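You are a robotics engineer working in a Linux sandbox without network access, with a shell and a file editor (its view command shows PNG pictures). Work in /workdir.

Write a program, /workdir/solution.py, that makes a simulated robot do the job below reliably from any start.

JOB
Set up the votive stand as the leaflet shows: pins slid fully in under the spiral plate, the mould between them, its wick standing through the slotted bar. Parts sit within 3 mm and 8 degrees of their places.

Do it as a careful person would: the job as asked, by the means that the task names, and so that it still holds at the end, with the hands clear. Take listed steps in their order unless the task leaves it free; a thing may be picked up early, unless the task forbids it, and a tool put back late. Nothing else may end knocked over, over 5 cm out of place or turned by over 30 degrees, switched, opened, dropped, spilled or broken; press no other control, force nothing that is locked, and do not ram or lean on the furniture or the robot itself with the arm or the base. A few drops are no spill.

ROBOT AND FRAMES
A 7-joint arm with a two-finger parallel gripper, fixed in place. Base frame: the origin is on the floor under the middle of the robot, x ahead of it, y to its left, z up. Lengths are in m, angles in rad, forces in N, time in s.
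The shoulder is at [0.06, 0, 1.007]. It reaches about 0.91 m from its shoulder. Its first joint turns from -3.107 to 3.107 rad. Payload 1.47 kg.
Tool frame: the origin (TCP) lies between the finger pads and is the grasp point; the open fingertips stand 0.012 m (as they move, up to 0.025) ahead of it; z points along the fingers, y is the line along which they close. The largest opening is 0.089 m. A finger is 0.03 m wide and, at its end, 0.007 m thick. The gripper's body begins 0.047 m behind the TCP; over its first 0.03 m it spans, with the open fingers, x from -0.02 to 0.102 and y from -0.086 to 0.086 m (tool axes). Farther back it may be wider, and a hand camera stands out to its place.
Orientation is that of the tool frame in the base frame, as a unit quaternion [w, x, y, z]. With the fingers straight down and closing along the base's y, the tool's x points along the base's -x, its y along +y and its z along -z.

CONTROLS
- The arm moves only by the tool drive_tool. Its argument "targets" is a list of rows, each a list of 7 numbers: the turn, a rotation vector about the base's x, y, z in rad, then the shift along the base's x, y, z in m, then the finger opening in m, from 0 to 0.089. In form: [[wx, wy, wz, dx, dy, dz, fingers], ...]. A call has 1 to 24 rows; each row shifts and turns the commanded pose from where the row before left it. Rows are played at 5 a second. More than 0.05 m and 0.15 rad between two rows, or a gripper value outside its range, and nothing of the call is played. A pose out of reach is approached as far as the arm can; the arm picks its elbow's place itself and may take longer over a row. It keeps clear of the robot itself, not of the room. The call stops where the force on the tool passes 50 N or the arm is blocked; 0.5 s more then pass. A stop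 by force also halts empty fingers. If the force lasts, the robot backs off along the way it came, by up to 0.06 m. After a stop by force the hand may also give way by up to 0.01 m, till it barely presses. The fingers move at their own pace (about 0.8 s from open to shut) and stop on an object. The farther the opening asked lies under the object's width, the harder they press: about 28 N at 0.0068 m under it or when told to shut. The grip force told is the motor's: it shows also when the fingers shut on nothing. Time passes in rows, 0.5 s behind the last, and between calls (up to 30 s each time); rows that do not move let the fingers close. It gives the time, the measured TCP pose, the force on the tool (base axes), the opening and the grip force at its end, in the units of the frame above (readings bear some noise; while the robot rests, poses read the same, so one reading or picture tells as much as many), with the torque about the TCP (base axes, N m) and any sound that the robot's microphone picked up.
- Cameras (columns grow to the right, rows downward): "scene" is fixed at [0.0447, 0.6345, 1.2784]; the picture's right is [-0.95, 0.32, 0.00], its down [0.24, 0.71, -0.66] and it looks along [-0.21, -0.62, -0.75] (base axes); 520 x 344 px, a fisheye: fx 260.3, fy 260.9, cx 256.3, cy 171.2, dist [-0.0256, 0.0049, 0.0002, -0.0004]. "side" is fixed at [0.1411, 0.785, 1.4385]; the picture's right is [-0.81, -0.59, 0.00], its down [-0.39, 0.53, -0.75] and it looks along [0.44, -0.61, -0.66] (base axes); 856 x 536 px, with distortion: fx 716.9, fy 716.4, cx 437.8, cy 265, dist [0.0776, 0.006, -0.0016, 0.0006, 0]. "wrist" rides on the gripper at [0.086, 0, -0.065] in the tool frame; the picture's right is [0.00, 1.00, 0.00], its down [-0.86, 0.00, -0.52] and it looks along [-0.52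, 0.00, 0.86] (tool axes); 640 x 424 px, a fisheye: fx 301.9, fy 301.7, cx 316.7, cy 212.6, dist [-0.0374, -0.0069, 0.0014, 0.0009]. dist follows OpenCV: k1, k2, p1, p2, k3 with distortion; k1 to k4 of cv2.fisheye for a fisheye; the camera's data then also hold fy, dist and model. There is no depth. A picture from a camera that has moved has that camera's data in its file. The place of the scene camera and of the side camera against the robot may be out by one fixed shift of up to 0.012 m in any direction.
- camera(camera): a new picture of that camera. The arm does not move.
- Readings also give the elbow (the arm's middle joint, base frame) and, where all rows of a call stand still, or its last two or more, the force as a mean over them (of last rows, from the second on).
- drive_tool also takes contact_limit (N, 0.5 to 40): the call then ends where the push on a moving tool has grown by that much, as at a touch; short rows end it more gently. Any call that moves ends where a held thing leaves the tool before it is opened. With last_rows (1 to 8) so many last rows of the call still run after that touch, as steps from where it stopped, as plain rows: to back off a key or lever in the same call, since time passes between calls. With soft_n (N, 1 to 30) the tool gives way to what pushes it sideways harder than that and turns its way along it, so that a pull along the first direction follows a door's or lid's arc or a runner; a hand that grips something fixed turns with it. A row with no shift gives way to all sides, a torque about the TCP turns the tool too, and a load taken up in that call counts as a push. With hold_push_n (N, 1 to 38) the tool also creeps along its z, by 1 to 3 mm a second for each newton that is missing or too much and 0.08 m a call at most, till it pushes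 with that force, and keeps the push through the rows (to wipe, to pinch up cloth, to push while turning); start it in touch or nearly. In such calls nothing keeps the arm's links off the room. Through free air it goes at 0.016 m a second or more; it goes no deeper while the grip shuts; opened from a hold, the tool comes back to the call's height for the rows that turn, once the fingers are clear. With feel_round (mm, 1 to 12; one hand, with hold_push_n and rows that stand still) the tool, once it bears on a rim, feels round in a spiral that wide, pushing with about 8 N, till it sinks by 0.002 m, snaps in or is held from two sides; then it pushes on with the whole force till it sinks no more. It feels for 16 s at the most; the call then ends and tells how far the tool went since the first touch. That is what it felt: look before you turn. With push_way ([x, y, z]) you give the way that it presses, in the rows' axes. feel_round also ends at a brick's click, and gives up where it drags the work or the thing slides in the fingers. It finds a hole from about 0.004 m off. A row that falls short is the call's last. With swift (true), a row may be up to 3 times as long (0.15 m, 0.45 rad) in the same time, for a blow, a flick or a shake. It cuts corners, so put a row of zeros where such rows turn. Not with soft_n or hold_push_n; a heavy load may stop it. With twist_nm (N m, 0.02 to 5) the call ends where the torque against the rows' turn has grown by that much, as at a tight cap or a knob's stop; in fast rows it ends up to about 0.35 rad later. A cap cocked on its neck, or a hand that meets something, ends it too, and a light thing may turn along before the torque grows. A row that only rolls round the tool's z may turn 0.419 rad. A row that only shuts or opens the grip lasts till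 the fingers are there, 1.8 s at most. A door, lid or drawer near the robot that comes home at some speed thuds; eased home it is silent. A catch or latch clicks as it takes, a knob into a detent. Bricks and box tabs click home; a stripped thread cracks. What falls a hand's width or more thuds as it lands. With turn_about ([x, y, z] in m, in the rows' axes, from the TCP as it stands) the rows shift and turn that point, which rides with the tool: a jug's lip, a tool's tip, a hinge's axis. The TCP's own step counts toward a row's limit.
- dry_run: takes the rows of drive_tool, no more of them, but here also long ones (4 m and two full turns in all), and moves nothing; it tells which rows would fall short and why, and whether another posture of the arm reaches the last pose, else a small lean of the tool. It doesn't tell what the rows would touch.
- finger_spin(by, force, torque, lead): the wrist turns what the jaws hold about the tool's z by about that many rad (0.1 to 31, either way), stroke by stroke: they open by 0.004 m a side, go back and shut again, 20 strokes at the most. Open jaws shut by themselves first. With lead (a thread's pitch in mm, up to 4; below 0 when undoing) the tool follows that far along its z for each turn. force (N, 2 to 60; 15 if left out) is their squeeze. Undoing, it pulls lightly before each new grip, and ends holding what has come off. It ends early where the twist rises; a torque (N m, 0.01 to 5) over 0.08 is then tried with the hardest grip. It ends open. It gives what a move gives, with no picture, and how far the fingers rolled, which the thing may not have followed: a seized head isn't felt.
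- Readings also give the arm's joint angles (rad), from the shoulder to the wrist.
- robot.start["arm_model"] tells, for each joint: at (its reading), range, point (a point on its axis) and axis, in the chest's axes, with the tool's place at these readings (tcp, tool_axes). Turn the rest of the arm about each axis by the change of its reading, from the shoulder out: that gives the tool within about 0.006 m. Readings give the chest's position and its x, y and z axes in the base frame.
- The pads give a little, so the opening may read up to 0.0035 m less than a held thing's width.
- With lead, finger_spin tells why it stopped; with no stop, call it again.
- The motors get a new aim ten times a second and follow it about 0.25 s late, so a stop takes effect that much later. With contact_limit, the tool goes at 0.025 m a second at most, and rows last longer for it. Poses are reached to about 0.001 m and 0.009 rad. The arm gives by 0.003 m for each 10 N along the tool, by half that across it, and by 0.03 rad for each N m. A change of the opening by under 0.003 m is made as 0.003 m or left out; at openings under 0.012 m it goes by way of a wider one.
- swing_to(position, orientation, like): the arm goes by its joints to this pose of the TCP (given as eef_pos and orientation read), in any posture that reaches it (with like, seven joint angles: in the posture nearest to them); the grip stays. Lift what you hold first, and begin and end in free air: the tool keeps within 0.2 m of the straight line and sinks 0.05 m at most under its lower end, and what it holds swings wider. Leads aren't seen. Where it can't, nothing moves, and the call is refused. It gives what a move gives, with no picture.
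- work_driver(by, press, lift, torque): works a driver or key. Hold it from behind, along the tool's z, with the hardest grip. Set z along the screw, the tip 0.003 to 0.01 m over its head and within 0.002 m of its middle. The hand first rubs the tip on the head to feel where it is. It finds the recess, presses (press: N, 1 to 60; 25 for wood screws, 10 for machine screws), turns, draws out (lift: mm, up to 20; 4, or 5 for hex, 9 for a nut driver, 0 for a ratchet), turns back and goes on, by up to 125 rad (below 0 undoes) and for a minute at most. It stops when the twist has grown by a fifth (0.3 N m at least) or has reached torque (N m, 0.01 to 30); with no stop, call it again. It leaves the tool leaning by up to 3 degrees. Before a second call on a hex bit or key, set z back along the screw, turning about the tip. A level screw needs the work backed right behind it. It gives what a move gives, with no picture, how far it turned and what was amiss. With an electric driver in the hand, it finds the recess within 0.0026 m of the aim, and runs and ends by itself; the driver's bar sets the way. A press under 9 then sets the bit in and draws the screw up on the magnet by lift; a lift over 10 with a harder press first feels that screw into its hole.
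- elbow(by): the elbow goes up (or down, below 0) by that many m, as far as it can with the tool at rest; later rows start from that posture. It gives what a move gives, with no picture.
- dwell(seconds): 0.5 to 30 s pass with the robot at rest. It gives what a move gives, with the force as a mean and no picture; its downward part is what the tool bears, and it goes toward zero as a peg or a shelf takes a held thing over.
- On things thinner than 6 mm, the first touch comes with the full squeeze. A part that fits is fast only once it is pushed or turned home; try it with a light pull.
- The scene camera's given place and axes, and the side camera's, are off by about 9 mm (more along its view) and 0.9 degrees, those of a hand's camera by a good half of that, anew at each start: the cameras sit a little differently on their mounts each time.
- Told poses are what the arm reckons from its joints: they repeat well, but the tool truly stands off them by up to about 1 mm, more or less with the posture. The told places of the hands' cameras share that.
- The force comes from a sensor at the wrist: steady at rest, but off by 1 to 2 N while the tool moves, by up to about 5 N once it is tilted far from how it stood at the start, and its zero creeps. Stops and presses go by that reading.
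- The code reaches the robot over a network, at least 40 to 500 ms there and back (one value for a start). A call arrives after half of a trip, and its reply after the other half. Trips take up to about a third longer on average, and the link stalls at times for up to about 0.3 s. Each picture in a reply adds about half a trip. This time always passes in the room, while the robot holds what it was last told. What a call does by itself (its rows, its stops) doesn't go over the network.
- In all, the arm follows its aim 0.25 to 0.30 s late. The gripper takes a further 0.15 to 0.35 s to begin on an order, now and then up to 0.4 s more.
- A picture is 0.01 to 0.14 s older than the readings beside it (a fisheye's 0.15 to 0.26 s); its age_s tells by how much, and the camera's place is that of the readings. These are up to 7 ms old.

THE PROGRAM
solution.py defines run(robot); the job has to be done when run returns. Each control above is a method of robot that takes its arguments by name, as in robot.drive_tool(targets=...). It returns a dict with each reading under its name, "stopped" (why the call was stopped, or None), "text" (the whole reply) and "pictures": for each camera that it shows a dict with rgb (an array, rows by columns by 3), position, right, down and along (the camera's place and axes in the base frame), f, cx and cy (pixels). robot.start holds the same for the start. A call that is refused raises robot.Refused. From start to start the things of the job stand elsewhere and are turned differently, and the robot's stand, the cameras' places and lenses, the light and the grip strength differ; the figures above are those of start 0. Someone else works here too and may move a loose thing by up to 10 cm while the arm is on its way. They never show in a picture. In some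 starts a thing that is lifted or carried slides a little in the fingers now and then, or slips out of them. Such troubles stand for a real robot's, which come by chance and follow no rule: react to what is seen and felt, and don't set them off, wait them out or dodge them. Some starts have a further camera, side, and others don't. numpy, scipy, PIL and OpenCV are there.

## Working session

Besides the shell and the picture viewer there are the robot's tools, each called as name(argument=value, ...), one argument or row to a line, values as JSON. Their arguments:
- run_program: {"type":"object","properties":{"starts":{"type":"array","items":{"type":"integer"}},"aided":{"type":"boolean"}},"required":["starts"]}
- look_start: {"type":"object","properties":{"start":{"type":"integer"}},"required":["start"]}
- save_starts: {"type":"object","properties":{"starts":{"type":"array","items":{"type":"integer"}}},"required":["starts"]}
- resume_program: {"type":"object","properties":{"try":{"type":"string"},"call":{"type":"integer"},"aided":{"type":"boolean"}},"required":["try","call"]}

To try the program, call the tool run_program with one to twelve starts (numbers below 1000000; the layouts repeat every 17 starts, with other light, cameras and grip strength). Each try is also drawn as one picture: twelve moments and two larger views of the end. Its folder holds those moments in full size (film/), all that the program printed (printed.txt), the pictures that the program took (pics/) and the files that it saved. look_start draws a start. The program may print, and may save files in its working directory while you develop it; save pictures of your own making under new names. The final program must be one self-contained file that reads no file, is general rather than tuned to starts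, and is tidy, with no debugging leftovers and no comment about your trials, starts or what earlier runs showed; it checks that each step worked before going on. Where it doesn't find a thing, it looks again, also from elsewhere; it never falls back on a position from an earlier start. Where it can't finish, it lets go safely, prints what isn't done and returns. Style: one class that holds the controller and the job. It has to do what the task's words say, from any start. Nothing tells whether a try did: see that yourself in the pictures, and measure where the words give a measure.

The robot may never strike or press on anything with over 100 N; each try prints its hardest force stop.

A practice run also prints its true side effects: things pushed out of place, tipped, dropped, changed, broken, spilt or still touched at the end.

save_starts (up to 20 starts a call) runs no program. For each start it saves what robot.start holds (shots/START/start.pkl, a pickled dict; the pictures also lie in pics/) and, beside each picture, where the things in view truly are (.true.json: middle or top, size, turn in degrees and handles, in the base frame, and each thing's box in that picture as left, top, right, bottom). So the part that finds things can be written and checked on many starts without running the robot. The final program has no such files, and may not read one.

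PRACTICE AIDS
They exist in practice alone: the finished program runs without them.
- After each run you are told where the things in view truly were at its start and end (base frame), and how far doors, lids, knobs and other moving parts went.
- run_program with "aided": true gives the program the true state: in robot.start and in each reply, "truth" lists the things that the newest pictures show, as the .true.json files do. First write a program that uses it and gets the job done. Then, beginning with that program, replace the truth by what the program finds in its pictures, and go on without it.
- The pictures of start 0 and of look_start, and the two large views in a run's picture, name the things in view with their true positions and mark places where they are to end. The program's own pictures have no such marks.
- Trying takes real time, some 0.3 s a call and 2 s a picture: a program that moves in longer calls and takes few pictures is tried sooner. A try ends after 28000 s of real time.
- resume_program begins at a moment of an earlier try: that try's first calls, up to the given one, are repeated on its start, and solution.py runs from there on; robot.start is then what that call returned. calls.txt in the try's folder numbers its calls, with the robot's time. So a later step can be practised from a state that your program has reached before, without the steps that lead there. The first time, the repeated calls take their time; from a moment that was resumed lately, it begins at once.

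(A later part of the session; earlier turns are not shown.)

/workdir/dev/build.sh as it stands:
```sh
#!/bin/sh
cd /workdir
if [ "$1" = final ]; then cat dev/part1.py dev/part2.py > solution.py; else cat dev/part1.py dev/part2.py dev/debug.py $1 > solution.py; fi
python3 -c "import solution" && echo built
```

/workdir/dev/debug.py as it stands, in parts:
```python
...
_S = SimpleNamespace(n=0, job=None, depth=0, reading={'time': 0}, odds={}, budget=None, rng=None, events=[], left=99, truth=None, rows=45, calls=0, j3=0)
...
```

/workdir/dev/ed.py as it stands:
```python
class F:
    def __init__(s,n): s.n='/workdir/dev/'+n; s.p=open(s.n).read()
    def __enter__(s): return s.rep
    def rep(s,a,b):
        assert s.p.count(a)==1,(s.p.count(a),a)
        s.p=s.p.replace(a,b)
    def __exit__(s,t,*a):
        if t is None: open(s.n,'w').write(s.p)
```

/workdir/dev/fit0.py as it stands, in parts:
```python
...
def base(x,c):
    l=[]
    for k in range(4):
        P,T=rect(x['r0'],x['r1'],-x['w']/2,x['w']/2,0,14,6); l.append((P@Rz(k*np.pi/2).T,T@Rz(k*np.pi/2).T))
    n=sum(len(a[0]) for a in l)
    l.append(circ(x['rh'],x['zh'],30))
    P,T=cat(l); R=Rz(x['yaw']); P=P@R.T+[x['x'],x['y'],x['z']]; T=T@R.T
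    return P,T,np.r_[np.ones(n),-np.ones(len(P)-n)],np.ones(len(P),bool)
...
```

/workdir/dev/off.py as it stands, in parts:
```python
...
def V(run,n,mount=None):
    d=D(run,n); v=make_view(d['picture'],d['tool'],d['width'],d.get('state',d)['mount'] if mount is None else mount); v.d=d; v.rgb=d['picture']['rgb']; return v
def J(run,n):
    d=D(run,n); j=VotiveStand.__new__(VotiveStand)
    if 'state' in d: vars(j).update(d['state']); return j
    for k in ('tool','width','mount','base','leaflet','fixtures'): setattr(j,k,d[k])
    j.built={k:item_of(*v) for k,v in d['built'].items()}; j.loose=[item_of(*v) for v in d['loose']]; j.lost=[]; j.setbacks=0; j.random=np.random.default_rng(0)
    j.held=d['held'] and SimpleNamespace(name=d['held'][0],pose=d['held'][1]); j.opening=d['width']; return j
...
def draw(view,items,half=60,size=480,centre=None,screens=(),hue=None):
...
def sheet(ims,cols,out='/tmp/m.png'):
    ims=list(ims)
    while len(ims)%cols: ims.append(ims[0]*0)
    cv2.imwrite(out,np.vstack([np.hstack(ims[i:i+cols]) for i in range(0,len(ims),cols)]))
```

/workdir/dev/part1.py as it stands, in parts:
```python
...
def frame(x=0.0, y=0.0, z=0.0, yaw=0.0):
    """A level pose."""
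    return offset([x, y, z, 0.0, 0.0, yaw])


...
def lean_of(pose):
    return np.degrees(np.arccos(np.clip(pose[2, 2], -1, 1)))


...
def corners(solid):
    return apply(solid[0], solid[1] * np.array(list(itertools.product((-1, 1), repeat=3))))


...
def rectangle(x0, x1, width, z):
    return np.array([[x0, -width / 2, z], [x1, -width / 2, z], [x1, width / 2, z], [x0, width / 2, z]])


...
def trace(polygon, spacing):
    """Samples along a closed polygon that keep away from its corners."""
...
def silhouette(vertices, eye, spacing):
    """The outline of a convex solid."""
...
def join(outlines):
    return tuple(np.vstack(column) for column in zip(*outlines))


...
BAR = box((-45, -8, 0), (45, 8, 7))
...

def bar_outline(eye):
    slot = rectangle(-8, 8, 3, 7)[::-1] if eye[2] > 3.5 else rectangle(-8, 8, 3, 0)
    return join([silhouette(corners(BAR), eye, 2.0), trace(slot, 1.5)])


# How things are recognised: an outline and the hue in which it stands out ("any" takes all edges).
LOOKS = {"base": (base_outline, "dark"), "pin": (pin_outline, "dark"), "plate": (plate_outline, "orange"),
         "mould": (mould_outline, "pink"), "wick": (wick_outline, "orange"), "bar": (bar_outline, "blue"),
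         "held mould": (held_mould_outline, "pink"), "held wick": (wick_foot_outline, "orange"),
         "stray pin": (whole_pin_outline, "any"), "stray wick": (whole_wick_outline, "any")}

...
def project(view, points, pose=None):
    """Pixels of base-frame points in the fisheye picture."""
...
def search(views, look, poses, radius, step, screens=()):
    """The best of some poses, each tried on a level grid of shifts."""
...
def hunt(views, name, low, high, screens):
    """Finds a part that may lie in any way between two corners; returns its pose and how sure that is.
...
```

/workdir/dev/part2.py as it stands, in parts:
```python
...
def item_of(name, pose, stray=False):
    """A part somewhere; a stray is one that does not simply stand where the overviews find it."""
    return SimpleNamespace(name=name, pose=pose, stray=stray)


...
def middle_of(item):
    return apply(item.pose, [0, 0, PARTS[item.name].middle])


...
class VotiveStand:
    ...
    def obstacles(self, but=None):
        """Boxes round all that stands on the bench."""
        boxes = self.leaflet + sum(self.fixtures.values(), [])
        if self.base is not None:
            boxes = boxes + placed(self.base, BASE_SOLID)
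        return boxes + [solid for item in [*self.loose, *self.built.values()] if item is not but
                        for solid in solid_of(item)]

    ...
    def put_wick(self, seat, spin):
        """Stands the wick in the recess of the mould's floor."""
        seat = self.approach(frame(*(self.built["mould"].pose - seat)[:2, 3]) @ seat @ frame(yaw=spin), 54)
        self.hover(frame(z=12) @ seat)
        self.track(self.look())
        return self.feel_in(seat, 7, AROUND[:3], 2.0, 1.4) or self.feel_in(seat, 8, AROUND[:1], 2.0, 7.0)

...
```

```bash
cd /workdir && awk '{t=substr($0,2,6)+0} /^\[/ && t>=735 {print}' runs/019_start1/printed.txt | grep -v " look " | sed 's/  */ /g' | cut -c1-175 | head -90
```

```text
[ 735.6|453] survey bar(671.1,65.3,731.0 y90.0 l0.0) wick(671.3,175.2,723.0 y90.4 l0.0) mould(662.1,423.6,719.0 y63.4 l0.0) 
[ 735.6|453] plan_fitting mould place (583.9,299.0,789.5 h30.0 p10.0 r0.0) 
[ 735.6|453] TAKE mould (662.1,423.6,719.0 y63.4 l0.0) tool (660.1,422.3,773.5 h33.4 p10.0 r0.0)
[ 738.8|454] set_fingers 70.0 -> 69.5 force 0.1 F [0.9, -0.3, 0.4] 
[ 743.2|457] refine mould [109] (662.1,422.6,719.0 y63.4 l0.0) -> (662.4,423.1,719.0 y63.4 l0.0) support 0.96
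[ 745.5|460] refine mould [110] (662.4,423.1,719.0 y63.4 l0.0) -> (662.2,423.0,719.0 y63.4 l0.0) support 0.91
[ 749.1|464] settle miss [ 0.42 0.52 -0.09] turn [-0.43 -0.06 -0.46] 
[ 751.1|465] drive {'contact_limit': 4} -> (661.2,422.2,773.9 h32.9 p9.8 r0.4) miss [ 0.6 -0.2 0.4] F [0.6, -0.2, 0.7] w 69.5 
[ 753.0|466] set_fingers 46.0 -> 49.6 force 10.6 F [0.4, -0.6, 3.0] 
[ 755.1|469] refine held mould [111] (662.0,422.7,726.6 y63.6 l0.4) -> (661.7,422.4,726.2 y63.6 l1.0) support 0.93
[ 760.8|472] refine held mould [112] (585.3,299.9,765.4 y59.9 l0.4) -> (585.8,299.7,765.4 y59.9 l0.3) support 0.84
[ 760.8|472] refine plate [112] (585.6,300.2,729.2 y-91.5 l0.2) -> (585.5,299.5,729.2 y-91.3 l0.2) support 1.00
[ 762.7|474] drive {'contact_limit': 4} -> (584.0,298.7,815.3 h29.8 p11.1 r0.2) miss [ 0.4 -1. 0.4] F [1.0, -0.2, -0.1] w 49.1 
[ 768.4|481] settle miss [-0.31 0.27 -0.45] turn [0.74 0.08 0.12] 
[ 774.8|483] drive {'contact_limit': 3.0} -> (584.3,298.2,790.9 h29.5 p11.0 r-0.4) miss [ 0.7 -0.3 8. ] stopped in row 3: F [0.8, -0.6, 1.1] w 49.6 
[ 774.8|483] feel_in True over 0.05 
[ 776.2|484] set_fingers 70.0 -> 70.4 force 0.0 F [0.8, -0.2, 0.6] 
[ 777.8|485] fit mould 
[ 795.7|494] refine plate [113, 114, 115] (586.0,300.2,729.0 y-90.0 l0.0) -> (585.8,300.6,728.8 y-91.3 l0.2) support 0.85
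[ 795.7|494] refine mould [113, 114, 115] (586.0,300.2,735.0 y-90.0 l0.0) -> (585.1,301.0,734.7 y-90.0 l0.3) support 1.00
[ 795.7|494] inspect first pin:0.24 second pin:0.37 third pin:0.38 fourth pin:0.22 plate:0.21 mould:0.46 
[ 807.4|501] survey bar(670.9,65.2,731.0 y90.1 l0.0) wick(670.8,175.2,723.0 y90.6 l0.0) 
[ 807.4|501] plan_fitting wick place (586.0,296.1,825.1 h90.0 p15.0 r0.0) 
[ 807.4|501] TAKE wick (670.8,175.2,723.0 y90.6 l0.0) tool (670.9,171.1,807.1 h90.6 p15.0 r0.0)
[ 810.5|502] set_fingers 24.0 -> 24.0 force 0.1 F [0.7, -0.5, 0.5] 
[ 823.7|511] refine wick [118, 119, 120] (670.8,175.2,723.0 y90.6 l0.0) -> (671.3,175.3,723.0 y89.9 l0.0) support 0.84
[ 825.9|514] refine wick [118, 119, 121] (671.3,175.3,723.0 y89.9 l0.0) -> (671.3,175.3,723.0 y90.2 l0.0) support 0.81
[ 827.7|516] settle miss [ 0.04 0.02 -0.27] turn [-0.3 -0.07 -0.29] 
[ 830.1|517] drive {'contact_limit': 4} -> (670.5,171.6,806.7 h90.0 p14.7 r-0.1) miss [-0.8 0.2 -0.4] F [0.7, -0.2, 0.9] w 24.0 
[ 831.5|518] set_fingers 0.0 -> 1.2 force 20.4 F [0.7, -0.2, 1.0] 
[ 834.0|521] refine held wick [122] (670.5,175.1,741.0 y90.0 l0.1) -> (671.0,174.5,741.0 y90.0 l0.3) support 0.90
[ 839.0|524] refine held wick [123] (584.8,300.7,794.5 y90.0 l0.4) -> (584.9,300.6,794.6 y90.0 l0.4) support 1.00
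[ 839.0|524] refine plate [123] (585.8,300.6,728.8 y-91.3 l0.2) -> (585.2,300.2,728.8 y-91.2 l0.2) support 0.99
[ 842.7|526] drive {'contact_limit': 4} -> (583.5,297.9,836.8 h90.0 p15.1 r0.2) miss [-1.1 -0.1 -0.1] F [0.7, -0.1, 0.9] w 1.2 
[ 843.5|527] settle miss [0.13 0.01 0.03] turn [-0.48 -0.61 -0.09] 
[ 844.6|529] refine held wick [124] (584.4,300.3,753.2 y90.0 l0.8) -> (584.9,300.1,753.2 y90.0 l1.0) support 1.00
[ 845.5|530] settle miss [0.1 0.08 0.74] turn [ 0.51 0.01 -0.14] 
[ 848.0|531] drive {'contact_limit': 2.0} -> (584.9,296.5,824.7 h89.9 p15.6 r-0.3) miss [0.4 0. 8.1] stopped in row 10 F [0.7, -0.2, 1.5] w 1.2 
[ 848.0|531] feel_in True over 0.13 
[ 849.6|532] set_fingers 24.0 -> 24.0 force 0.2 F [0.8, 0.0, 0.9] 
[ 851.2|533] fit wick 
[ 867.2|542] refine plate [125, 126, 127] (586.0,300.2,729.0 y-90.0 l0.0) -> (585.5,300.5,728.8 y-91.3 l0.1) support 0.88
[ 867.2|542] refine mould [125, 126, 127] (586.0,300.2,735.0 y-90.0 l0.0) -> (585.0,300.9,735.2 y-90.0 l0.2) support 0.88
[ 867.2|542] refine wick [125, 126, 127] (586.0,300.2,741.0 y-90.0 l0.0) -> (585.4,301.3,741.2 y-88.8 l0.7) support 1.00
[ 867.2|542] inspect first pin:0.24 second pin:0.37 third pin:0.38 fourth pin:0.22 plate:0.24 mould:0.51 wick:0.67 
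[ 876.5|548] survey bar(671.1,65.4,731.0 y90.1 l0.0) 
[ 876.5|548] plan_fitting bar place (586.0,300.2,812.5 h90.0 p0.0 r0.0) 
[ 876.5|548] TAKE bar (671.1,65.4,731.0 y90.1 l0.0) tool (671.1,65.4,758.5 h90.1 p0.0 r0.0)
[ 878.1|549] set_fingers 28.0 -> 28.1 force 0.0 F [0.8, -0.4, 0.3] 
[ 884.5|552] refine bar [130] (671.1,65.4,731.0 y90.1 l0.0) -> (671.2,65.1,731.0 y89.9 l0.0) support 0.97
[ 886.7|555] refine bar [131] (671.2,65.1,731.0 y89.9 l0.0) -> (671.5,65.0,731.0 y89.9 l0.0) support 0.98
[ 888.4|557] settle miss [-0.03 -0.45 -0.16] turn [-0.49 0.16 0.08] 
[ 889.7|558] drive {'contact_limit': 4} -> (671.7,65.8,758.8 h90.0 p-0.5 r-0.2) miss [0.2 1. 0.3] F [0.5, 0.0, 0.0] w 28.1 
[ 891.3|559] set_fingers 0.0 -> 16.0 force 24.4 F [0.6, -0.1, 0.2] 
[ 893.4|562] refine bar [132] (671.7,64.9,739.3 y90.0 l0.2) -> (671.9,65.3,739.8 y89.8 l0.3) support 0.88
[ 903.4|566] refine bar [133] (584.9,302.4,828.9 y91.8 l0.3) -> (585.4,302.4,829.4 y91.6 l0.3) support 0.86
[ 903.4|566] refine plate [133] (585.5,300.5,728.8 y-91.3 l0.1) -> (585.5,300.1,728.8 y-91.4 l0.1) support 1.00
[ 912.6|577] settle miss [ 0.44 -0.18 -0.76] turn [-0.4 -0.31 -0.1 ] 
[ 921.7|579] drive {'contact_limit': 1.5} -> (584.2,302.0,812.9 h91.1 p-1.2 r0.4) miss [-0.1 0.2 9.1] stopped in row 16 F [0.6, -0.2, 0.7] w 16.0 
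[ 921.7|579] feel_in True over 1.14 
[ 925.0|583] settle miss [-0.12 0.05 -0.4 ] turn [-0.4 -0.31 -0.1 ] 
[ 926.4|584] set_fingers 28.0 -> 28.1 force 0.1 F [0.4, 0.0, -0.1] 
[ 928.0|585] fit bar 
[ 943.7|594] refine plate [134, 135, 136] (586.0,300.2,729.0 y-90.0 l0.0) -> (585.4,300.6,728.5 y-91.3 l0.1) support 0.85
[ 943.7|594] refine mould [134, 135, 136] (586.0,300.2,735.0 y-90.0 l0.0) -> (584.8,300.7,735.2 y-90.0 l0.1) support 0.86
[ 943.7|594] refine wick [134, 135, 136] (586.0,300.2,741.0 y-90.0 l0.0) -> (584.8,301.3,740.7 y-89.1 l0.3) support 0.99
[ 943.7|594] refine bar [134, 135, 136] (586.0,300.2,785.0 y-90.0 l0.0) -> (585.0,300.1,785.0 y-88.9 l0.3) support 0.96
[ 943.7|594] inspect first pin:0.24 second pin:0.37 third pin:0.38 fourth pin:0.22 plate:0.30 mould:0.51 wick:0.77 bar:0.40 
[ 945.3|595] set_fingers 40.0 -> 39.9 force 0.1 F [0.5, 0.1, 0.0] 
```

```bash
cd /workdir && cat > /tmp/e.py <<'EOF'
import sys; sys.path.insert(0,'/workdir/dev')
from ed import F
with F('part2.py') as rep:
    rep('''frame(*(self.built["mould"].pose - seat)[:2, 3]) @ seat @ frame(yaw=spin), 54)''','''frame(*(self.built["mould"].pose - seat)[:2, 3] / 2) @ seat @ frame(yaw=spin), 54)''')
EOF
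python3 /tmp/e.py && cat > /tmp/x.py <<'EOF'
_S.odds={'plate':.8,'mould':.8,'wick':.8,'bar':.8}; _S.left=6; _S.rows=36; _SEED=12
EOF
dev/build.sh /tmp/x.py
```

```text
built
```

run_program(
  starts=[4,5,6,7],
  aided=true,
)

```text
start 4: the program ran to its end; ended at 923 s after 567 calls; force stops 0; side effects: none; picture: runs/020_start4/film.png
truly, at the start (base frame, m): sliding pin middle [0.503, 0.308, 0.736], turned -91.0 degrees; sliding pin middle [0.588, 0.32, 0.736], turned -121.0 degrees; sliding pin middle [0.657, 0.304, 0.736], turned -50.0 degrees; sliding pin middle [0.644, 0.343, 0.736], turned 13.0 degrees; spiral plate middle [0.464, 0.058, 0.733], turned -137.0 degrees; votive mould middle [0.753, 0.308, 0.745], turned 120.0 degrees; short wooden wick middle [0.722, 0.075, 0.763], turned -90.0 degrees; slotted bar middle [0.722, -0.035, 0.735], turned -90.0 degrees
truly, at the end (base frame, m): sliding pin middle [0.637, 0.232, 0.739], turned -89.0 degrees; sliding pin middle [0.669, 0.2, 0.739], turned -92.0 degrees; sliding pin middle [0.637, 0.168, 0.739], turned -90.0 degrees; sliding pin middle [0.605, 0.2, 0.739], turned 0.0 degrees; spiral plate middle [0.637, 0.191, 0.743], turned -92.0 degrees; votive mould middle [0.638, 0.201, 0.761], turned 121.0 degrees; short wooden wick middle [0.638, 0.2, 0.781], turned -91.0 degrees; slotted bar middle [0.637, 0.199, 0.79], turned -91.0 degrees; votive stand leaflet middle [0.926, 0.177, 0.848], turned -91.0 degrees
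14 fourth pin:0.13 plate:0.25 mould:0.39 wick:0.27 bar:0.30 
[ 918.2|566] set_fingers 40.0 -> 40.0 force 0.1 F [-0.1, 0.6, -0.4] 
The votive stand is set up.
                                                                                                                                                                                                                                                                                                                                                                                                                                                                                                                                                                                                                                                                                                                                                                                                                                                                                                                                                                                                                                                                                                                                                                                                                                                                                                                                                                                                                                                                                                                                                                                                                                                                                                                                                                                                                                                                                                                                                                            
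EVENTS +first | faults pin | hunt pin l3 z5 t0.88 | +first | +second | +third | +fourth | inject plate | !the plate slipped from the fingers | hunt plate l0 z-1 t1.36 | +plate | inject mould | !the mould slipped from the fingers | hunt mould l0 z15 t1.20 | inject wick | !the wick slipped from the fingers | hunt wick l0 z22 t1.06 | inject bar | !the bar slipped from the fingers | hunt bar l2 z13 t1.26 | +bar | maxj3 1.2
missing [] cpu 57

start 5: the program ran to its end; ended at 834 s after 502 calls; force stops 0; side effects: none; picture: runs/020_start5/film.png
truly, at the start (base frame, m): sliding pin middle [0.444, 0.337, 0.736], turned -125.0 degrees; sliding pin middle [0.531, 0.413, 0.736], turned -52.0 degrees; sliding pin middle [0.73, 0.337, 0.736], turned -49.0 degrees; sliding pin middle [0.622, 0.435, 0.736], turned -113.0 degrees; spiral plate middle [0.488, 0.109, 0.733], turned -139.0 degrees; votive mould middle [0.739, 0.446, 0.745], turned 91.0 degrees; short wooden wick middle [0.722, 0.175, 0.763], turned -90.0 degrees; slotted bar middle [0.722, 0.065, 0.735], turned -90.0 degrees
truly, at the end (base frame, m): sliding pin middle [0.637, 0.332, 0.739], turned -179.0 degrees; sliding pin middle [0.605, 0.3, 0.739], turned -89.0 degrees; sliding pin middle [0.637, 0.268, 0.739], turned -1.0 degrees; sliding pin middle [0.669, 0.3, 0.739], turned -1.0 degrees; spiral plate middle [0.637, 0.292, 0.743], turned -92.0 degrees; votive mould middle [0.637, 0.299, 0.761], turned 87.0 degrees; short wooden wick middle [0.637, 0.3, 0.781], turned -90.0 degrees; slotted bar middle [0.776, 0.251, 0.723], turned -94.0 degrees; votive stand leaflet middle [0.884, 0.379, 0.848], turned -92.0 degrees
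no room to take the bar.
[ 831.0|501] set_fingers 40.0 -> 40.0 force 0.0 F [-0.9, -0.3, 1.0] 
Not done: bar.
                                                                                                                                                                                                                                                                                                                                                                                                                                                                                                                                                                                                                                                                                                                                                                                                                                                                                                                                                                                                                                                                                                                                                                                                                                                                                                                                                                                                                                                                                                                                                                                                                                                                                                                                                                                                                                                                                                                                                                            
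EVENTS +first | +second | +third | +fourth | inject plate | !the plate slipped from the fingers | hunt plate l2 z1 t1.34 | +plate | inject mould | !the mould slipped from the fingers | hunt mould l0 z15 t1.15 | inject wick | !the wick slipped from the fingers | hunt wick l0 z22 t0.92 | inject bar | !the bar slipped from the fingers | hunt bar l56 z7 t0.80 | hunt bar l53 z12 t0.89 | !there is no room to take the bar | !there is no room to take the bar | maxj3 1.7
missing ['bar'] cpu 58

start 6: the program ran to its end; ended at 1051 s after 649 calls; force stops 0; side effects: none; picture: runs/020_start6/film.png
truly, at the start (base frame, m): sliding pin middle [0.454, 0.274, 0.736], turned -93.0 degrees; sliding pin middle [0.58, 0.3, 0.736], turned -74.0 degrees; sliding pin middle [0.47, 0.316, 0.736], turned -123.0 degrees; sliding pin middle [0.524, 0.343, 0.736], turned 111.0 degrees; spiral plate middle [0.44, 0.06, 0.733], turned -9.0 degrees; votive mould middle [0.643, 0.365, 0.745], turned 103.0 degrees; short wooden wick middle [0.672, 0.075, 0.763], turned -90.0 degrees; slotted bar middle [0.672, -0.035, 0.735], turned -90.0 degrees; votive stand leaflet middle [0.805, 0.088, 0.848], turned -86.0 degrees
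truly, at the end (base frame, m): sliding pin middle [0.619, 0.2, 0.739], turned -90.0 degrees; sliding pin middle [0.587, 0.168, 0.739], turned -89.0 degrees; sliding pin middle [0.587, 0.232, 0.739], turned -180.0 degrees; sliding pin middle [0.555, 0.2, 0.739], turned 91.0 degrees; spiral plate middle [0.587, 0.191, 0.743], turned -92.0 degrees; votive mould middle [0.587, 0.199, 0.761], turned -69.0 degrees; short wooden wick middle [0.587, 0.2, 0.781], turned -90.0 degrees; slotted bar middle [0.586, 0.2, 0.79], turned -90.0 degrees; votive stand leaflet middle [0.805, 0.088, 0.848], turned -86.0 degrees
t_fingers 40.0 -> 39.8 force 0.1 F [0.2, -0.4, 0.3] 
The votive stand is set up.
                                                                                                                                                                                                                                                                                                                                                                                                                                                                                                                                                                                                                                                                                                                                                                                                                                                                                                                                                                                                                                                                                                                                                                                                                                                                                                                                                                                                                                                                                                                                                                                                                                                                                                                                                                     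                                                                                                                                                                                                       
EVENTS +first | +second | +third | +fourth | inject plate | !the plate slipped from the fingers | hunt plate l5 z5 t1.31 | +plate | inject mould | !the mould slipped from the fingers | hunt mould l90 z28 t1.16 | inject mould | !the mould slipped from the fingers | hunt mould l91 z27 t1.22 | down | hunt mould l0 z0 t1.37 | +mould | inject wick | !the wick slipped from the fingers | hunt wick l0 z22 t0.83 | inject bar | !the bar slipped from the fingers | hunt bar l11 z14 t1.26 | +bar | maxj3 2.2
missing [] cpu 77

start 7: the program ran to its end; ended at 1033 s after 606 calls; force stops 0; side effects: none; picture: runs/020_start7/film.png
truly, at the start (base frame, m): sliding pin middle [0.42, 0.376, 0.736], turned 63.0 degrees; sliding pin middle [0.508, 0.449, 0.736], turned -72.0 degrees; sliding pin middle [0.504, 0.395, 0.736], turned -129.0 degrees; sliding pin middle [0.47, 0.485, 0.736], turned 48.0 degrees; spiral plate middle [0.488, 0.122, 0.733], turned -74.0 degrees; votive mould middle [0.677, 0.447, 0.745], turned 156.0 degrees; short wooden wick middle [0.672, 0.175, 0.763], turned -90.0 degrees; slotted bar middle [0.672, 0.065, 0.735], turned -90.0 degrees
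truly, at the end (base frame, m): sliding pin middle [0.555, 0.3, 0.739], turned 0.0 degrees; sliding pin middle [0.619, 0.3, 0.739], turned -90.0 degrees; sliding pin middle [0.587, 0.268, 0.739], turned -179.0 degrees; sliding pin middle [0.587, 0.332, 0.739], turned 1.0 degrees; spiral plate middle [0.587, 0.292, 0.743], turned -92.0 degrees; votive mould middle [0.586, 0.3, 0.761], turned 152.0 degrees; short wooden wick middle [0.586, 0.3, 0.781], turned -90.0 degrees; slotted bar middle [0.721, 0.242, 0.723], turned -123.0 degrees; votive stand leaflet middle [0.846, 0.289, 0.848], turned -93.0 degrees
                                                                                                                                                                                                                                                                                                                                                                                                                                                                                                                                                                                                                                                                                                                                                                                                                                                                                                                                                                                                                                                                                                                                                                                                                                                                                                                                                                                                                                                                                                                                                                                                                                                                                                                                                                                                                                                 
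EVENTS +first | +second | +third | +fourth | inject plate | !the plate slipped from the fingers | hunt plate l18 z22 t1.25 | +plate | inject mould | !the mould slipped from the fingers | hunt mould l0 z15 t1.15 | inject wick | !the wick slipped from the fingers | hunt wick l0 z21 t0.78 | inject bar | !the bar slipped from the fingers | hunt bar l83 z12 t0.69 | hunt bar l29 z3 t1.11 | REAL-SLIP ? | !the fingers missed the bar | hunt bar l26 z4 t1.24 | !the fingers missed the bar | hunt bar l74 z8 t0.82 | !the fingers missed the bar | hunt bar l32 z3 t1.17 | !the fingers missed the bar | hunt bar l12 z1 t1.11 | !there is no room to take the bar | !there is no room to take the bar | maxj3 1.2
missing ['bar'] cpu 84
```

```bash
cd /workdir && grep -h "HUNT bar\|INJECT bar" runs/020_start5/printed.txt runs/020_start7/printed.txt | cut -c1-220; cat dev/off.py; cat dev/t_hunt.py | head -50
```

```text
[ 698.2|420] INJECT bar
[ 723.1|436] HUNT bar [103, 104, 105, 106, 107] [558.0, 157.0, 719.0] [788.0, 387.0, 831.0] -> (778.0,250.1,725.5 y86.3 l55.6) trust 0.80 err [-0.9 -0.8  4.5] tilt 0 cpu 6
[ 739.9|442] HUNT bar [108, 109] [660.0, 135.0, 719.0] [890.0, 365.0, 831.0] -> (778.9,248.7,730.9 y-93.8 l53.2) trust 0.89 err [ 0.1 -2.2 10. ] tilt 0 cpu 3
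[ 682.3|406] INJECT bar
[ 707.8|422] HUNT bar [100, 101, 102, 103, 104] [516.0, 148.0, 719.0] [746.0, 378.0, 831.0] -> (714.4,247.6,730.2 y-131.4 l82.9) trust 0.69 err [-2.2  1.9  7.7] tilt 180 cpu 6
[ 736.1|437] HUNT bar [105, 106, 107, 108, 109] [597.0, 135.0, 719.0] [827.0, 365.0, 831.0] -> (715.6,246.5,722.2 y-131.5 l29.0) trust 1.11 err [ 0.3 -0.4  2.2] tilt 180 cpu 6
[ 810.9|479] HUNT bar [117, 118, 119, 120, 121] [600.0, 133.0, 719.0] [830.0, 363.0, 831.0] -> (705.7,255.9,722.3 y-137.1 l25.7) trust 1.24 err [ 0.6 -1.   2.4] tilt 180 cpu 6
[ 868.1|511] HUNT bar [126, 127, 128, 129, 130] [589.0, 141.0, 719.0] [819.0, 371.0, 831.0] -> (717.8,244.0,726.7 y-130.6 l73.6) trust 0.82 err [-0.7  1.2  4.7] tilt 180 cpu 6
[ 929.2|546] HUNT bar [135, 136, 137, 138, 139] [599.0, 131.0, 719.0] [829.0, 361.0, 831.0] -> (717.6,243.6,721.6 y49.3 l31.7) trust 1.17 err [ 0.2 -0.2  1.6] tilt 180 cpu 6
[ 987.8|580] HUNT bar [144, 145, 146, 147, 148] [601.0, 130.0, 719.0] [831.0, 360.0, 831.0] -> (721.9,240.6,720.1 y-123.0 l12.4) trust 1.11 err [ 0.3 -1.   0.5] tilt 180 cpu 6
"""offline helpers: load saved dev views"""
import sys,pickle,types,glob,numpy as np,cv2
_src=open('/workdir/dev/part1.py').read()+open('/workdir/dev/part2.py').read()
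exec(_src,globals())
def R(run): return glob.glob(f'/workdir/runs/{run:03d}_*' if isinstance(run,int) else f'/workdir/runs/{run[0]:03d}_start{run[1]}')[0]
def D(run,n): return pickle.load(open(f'{R(run)}/v{n:03d}.pkl','rb'))
def V(run,n,mount=None):
    d=D(run,n); v=make_view(d['picture'],d['tool'],d['width'],d.get('state',d)['mount'] if mount is None else mount); v.d=d; v.rgb=d['picture']['rgb']; return v
def J(run,n):
    d=D(run,n); j=VotiveStand.__new__(VotiveStand)
    if 'state' in d: vars(j).update(d['state']); return j
    for k in ('tool','width','mount','base','leaflet','fixtures'): setattr(j,k,d[k])
    j.built={k:item_of(*v) for k,v in d['built'].items()}; j.loose=[item_of(*v) for v in d['loose']]; j.lost=[]; j.setbacks=0; j.random=np.random.default_rng(0)
    j.held=d['held'] and SimpleNamespace(name=d['held'][0],pose=d['held'][1]); j.opening=d['width']; return j
def P(pose): return f"({pose[0,3]:.2f},{pose[1,3]:.2f},{pose[2,3]:.2f} yaw {yaw_of(pose):.1f} lean {lean_of(pose):.1f})"
def T(tool): return f"({tool[0,3]:.1f},{tool[1,3]:.1f},{tool[2,3]:.1f} h{yaw_of(tool):.1f} p{np.degrees(np.arcsin(tool[2,0])):.1f} r{np.degrees(np.arcsin(tool[2,1])):.1f})"
def draw(view,items,half=60,size=480,centre=None,screens=(),hue=None):
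    c=project(view,items[0][1][:3,3][None])[0] if centre is None else np.array(centre,float)
    src=view.rgb if hue is None else np.dstack([np.clip(128+250*view.hues[hue],0,255).astype(np.uint8)]*3)
    k=size/(2*half); M=np.array([[k,0,size/2-k*c[0]],[0,k,size/2-k*c[1]]])
    im=cv2.warpAffine(np.ascontiguousarray(src[:,:,::-1]),M,(size,size),flags=cv2.INTER_CUBIC)
    for i,(name,pose) in enumerate(items):
        _,px,n=visible_outline(view,name,pose,screens)
        for p in px: cv2.circle(im,tuple(np.round(M@[*p,1]).astype(int).tolist()),1,[(0,255,0),(0,0,255),(255,0,255)][i%3],-1)
    return im
def sheet(ims,cols,out='/tmp/m.png'):
    ims=list(ims)
    while len(ims)%cols: ims.append(ims[0]*0)
    cv2.imwrite(out,np.vstack([np.hstack(ims[i:i+cols]) for i in range(0,len(ims),cols)]))
import sys,time,json; sys.path.insert(0,'/workdir/dev')
from off import *
TN={'pin':'sliding pin','plate':'spiral plate','mould':'votive mould','wick':'short wooden wick','bar':'slotted bar'}
def cases(run,starts):
    for s in starts:
        for l in open(f'/workdir/runs/{run:03d}_start{s}/printed.txt'):
            if l.startswith('DROP'):
                w=l.split(None,4); yield (run,s),w[1],range(int(w[2]),int(w[3])+1),np.array(json.loads(w[4]))
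def test(cs):
    ims=[]
    for run,name,ns,spot in cs:
        views=[V(run,n) for n in ns]; j=J(run,ns[0]); t=time.time()
        r={'pin':70}.get(name,115)
        pose,trust=hunt(views,name,spot+[-r,-r,0],spot+[r,r,{'pin':60}.get(name,112)],j.obstacles())
        it=item_of(name,pose,True); c=middle_of(it)
        Tr=min((t for v in views for t in v.d['truth'] if t['name']==TN[name]),key=lambda t:norm(1000*np.array(t['centre'])-c))
        print(run,name,'err',np.round(c-1000*np.array(Tr['centre']),1),'tilt %.0f/%d'%(lean_of(pose),Tr['tilt']),'trust %.2f'%trust,'%.1fs'%(time.time()-t),flush=True)
        t=time.time()
        try:
            j.loose.append(it); g=j.plan_rescue(it); cost,rest=resting(name,g); print('    pick',T(pose@g),'rest %.1f'%cost,T(rest),'lean %.1f'%lean_of(rest@inv(g)),'%.1fs'%(time.time()-t))
        except RuntimeError as e: print('   ',e)
        h={'pin':40}.get(name,90)
        ims+=[draw(v,[(look_of('stray',name),pose)],h,260,project(v,c[None])[0],j.obstacles(but=it)) for v in (views[len(views)>1],views[-1])]
    sheet(ims,6)
if __name__=='__main__':
    test([c for c in cases(int(sys.argv[1]),map(int,sys.argv[2].split(','))) if c[1] in sys.argv[3].split(',')])
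```

```bash
cd /workdir && cat > /tmp/a.py <<'EOF'
import sys; sys.path.insert(0,'/workdir/dev')
from off import *
ims=[]
for run,ns,c in (((20,5),(103,105,107,108,109),[776,251,723]),((20,7),(105,106,107,108,109),[715,247,723])):
    for n in ns:
        v=V(run,n); t=[x for x in v.d['truth'] if x['name']=='slotted bar']
        if n==ns[0]: print(t)
        ims.append(draw(v,[],100,300,project(v,np.array([c],float))[0]))
sheet(ims,5)
EOF
python3 /tmp/a.py
```

```text
[{'name': 'slotted bar', 'centre': [0.776, 0.251, 0.723], 'size': [0.09, 0.016, 0.007], 'yaw': -94.0, 'tilt': 0, 'foot_top_z': [0.72, 0.727]}]
[{'name': 'slotted bar', 'centre': [0.714, 0.248, 0.723], 'size': [0.09, 0.016, 0.007], 'yaw': -131.0, 'tilt': 180, 'foot_top_z': [0.72, 0.727]}]
```

View /tmp/m.png

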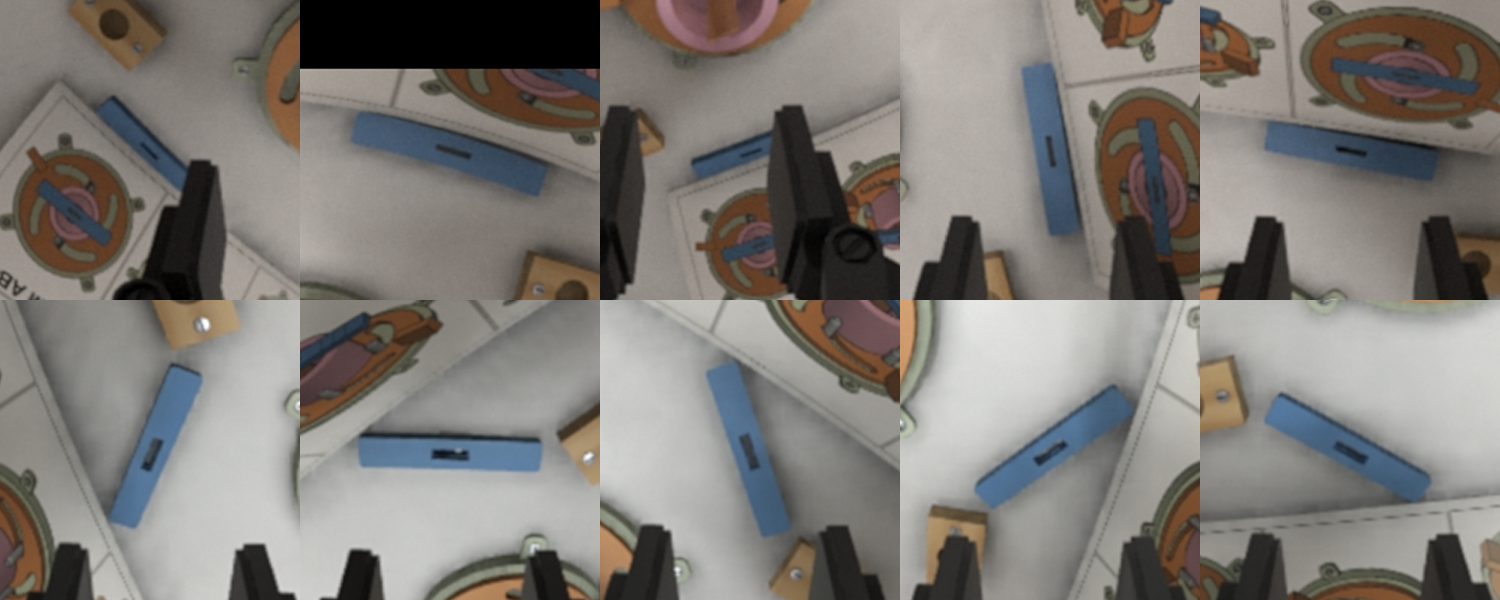

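```bash
cd /workdir && cat > /tmp/e.py <<'EOF'
import sys; sys.path.insert(0,'/workdir/dev')
from ed import F
with F('part1.py') as rep:
    rep('''def bar_outline(eye):
    slot = rectangle(-8, 8, 3, 7)[::-1] if eye[2] > 3.5 else rectangle(-8, 8, 3, 0)
    return join([silhouette(corners(BAR), eye, 2.0), trace(slot, 1.5)])
''','''def bar_outline(eye):
    return join([silhouette(corners(BAR), eye, 2.0), trace(rectangle(-8, 8, 3, 7)[::-1], 1.5)])


def whole_bar_outline(eye):
    """The silhouette, and the broad face that is turned to the eye."""
    return join([silhouette(corners(BAR), eye, 3.0), trace(rectangle(-45, 45, 16, 7 * (eye[2] > 3.5)), 3.0)])
''')
    rep('''"stray wick": (whole_wick_outline, "any")}''','''"stray wick": (whole_wick_outline, "any"),
         "stray bar": (whole_bar_outline, "any")}''')
EOF
python3 /tmp/e.py; cat > /tmp/a.py <<'EOF'
import sys,re,time; sys.path.insert(0,'/workdir/dev')
from off import *
TN={'pin':'sliding pin','plate':'spiral plate','mould':'votive mould','wick':'short wooden wick','bar':'slotted bar'}
def hunts(pat,name):
    for f in sorted(glob.glob(f'/workdir/runs/{pat}/printed.txt')):
        m=re.search(r'(\d+)_start(\d+)',f); run=(int(m[1]),int(m[2]))
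        for l in open(f):
            m=re.search(r'HUNT (\w+) (\[.*?\]) (\[.*?\]) (\[.*?\])',l)
            if m and m[1]==name: yield run,eval(m[2]),np.array(eval(m[3])),np.array(eval(m[4]))
if __name__=='__main__':
  out=[]
  for pat in sys.argv[2].split(','):
    for run,ns,lo,hi in hunts(pat,sys.argv[1]):
        name=sys.argv[1]
        views=[V(run,n) for n in ns]; j=J(run,ns[-1]); lo[2]=j.base[2,3]
        pose,trust=hunt(views,name,lo,hi,j.obstacles()); c=middle_of(item_of(name,pose))
        Tr=min((t for v in views for t in v.d['truth'] if t['name']==TN[name]),key=lambda t:norm(1000*np.array(t['centre'])-c))
        print(run,ns[0],'err',np.round(c-1000*np.array(Tr['centre'])-(j.base[:3,3]-[587 if j.base[0,3]<610 else 637,round(j.base[1,3]/50)*50,720]),1),'tilt %.0f/%d'%(lean_of(pose),Tr['tilt']),'trust %.2f'%trust,flush=True)
        out.append((run,ns,pose))
  pickle.dump(out,open('/tmp/hunts.pkl','wb'))
EOF
cp /tmp/a.py dev/t_hunts.py; python3 dev/t_hunts.py bar '018*,020*'
```

```text
(18, 16) 90 err [ 0.4 -0.2 -0.2] tilt 1/0 trust 1.18
(20, 4) 118 err [-0.3 -0.1  0.8] tilt 4/0 trust 1.26
(20, 5) 103 err [-3.6 -0.7  5. ] tilt 87/0 trust 0.92
(20, 5) 108 err [ 0.3 -3.7 29. ] tilt 80/0 trust 0.95
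(20, 6) 133 err [-0.5  0.2  2.2] tilt 12/0 trust 1.20
(20, 7) 100 err [-1.9  1.3  5.8] tilt 70/180 trust 0.86
(20, 7) 105 err [0.  0.4 3.1] tilt 31/180 trust 1.06
(20, 7) 117 err [ 0.4 -0.4  1. ] tilt 0/180 trust 1.40
(20, 7) 126 err [0.  0.2 1. ] tilt 1/180 trust 1.33
(20, 7) 135 err [-0.2  0.5  2.3] tilt 36/180 trust 1.04
(20, 7) 144 err [ 0.  -0.3  0.9] tilt 1/180 trust 1.38
```

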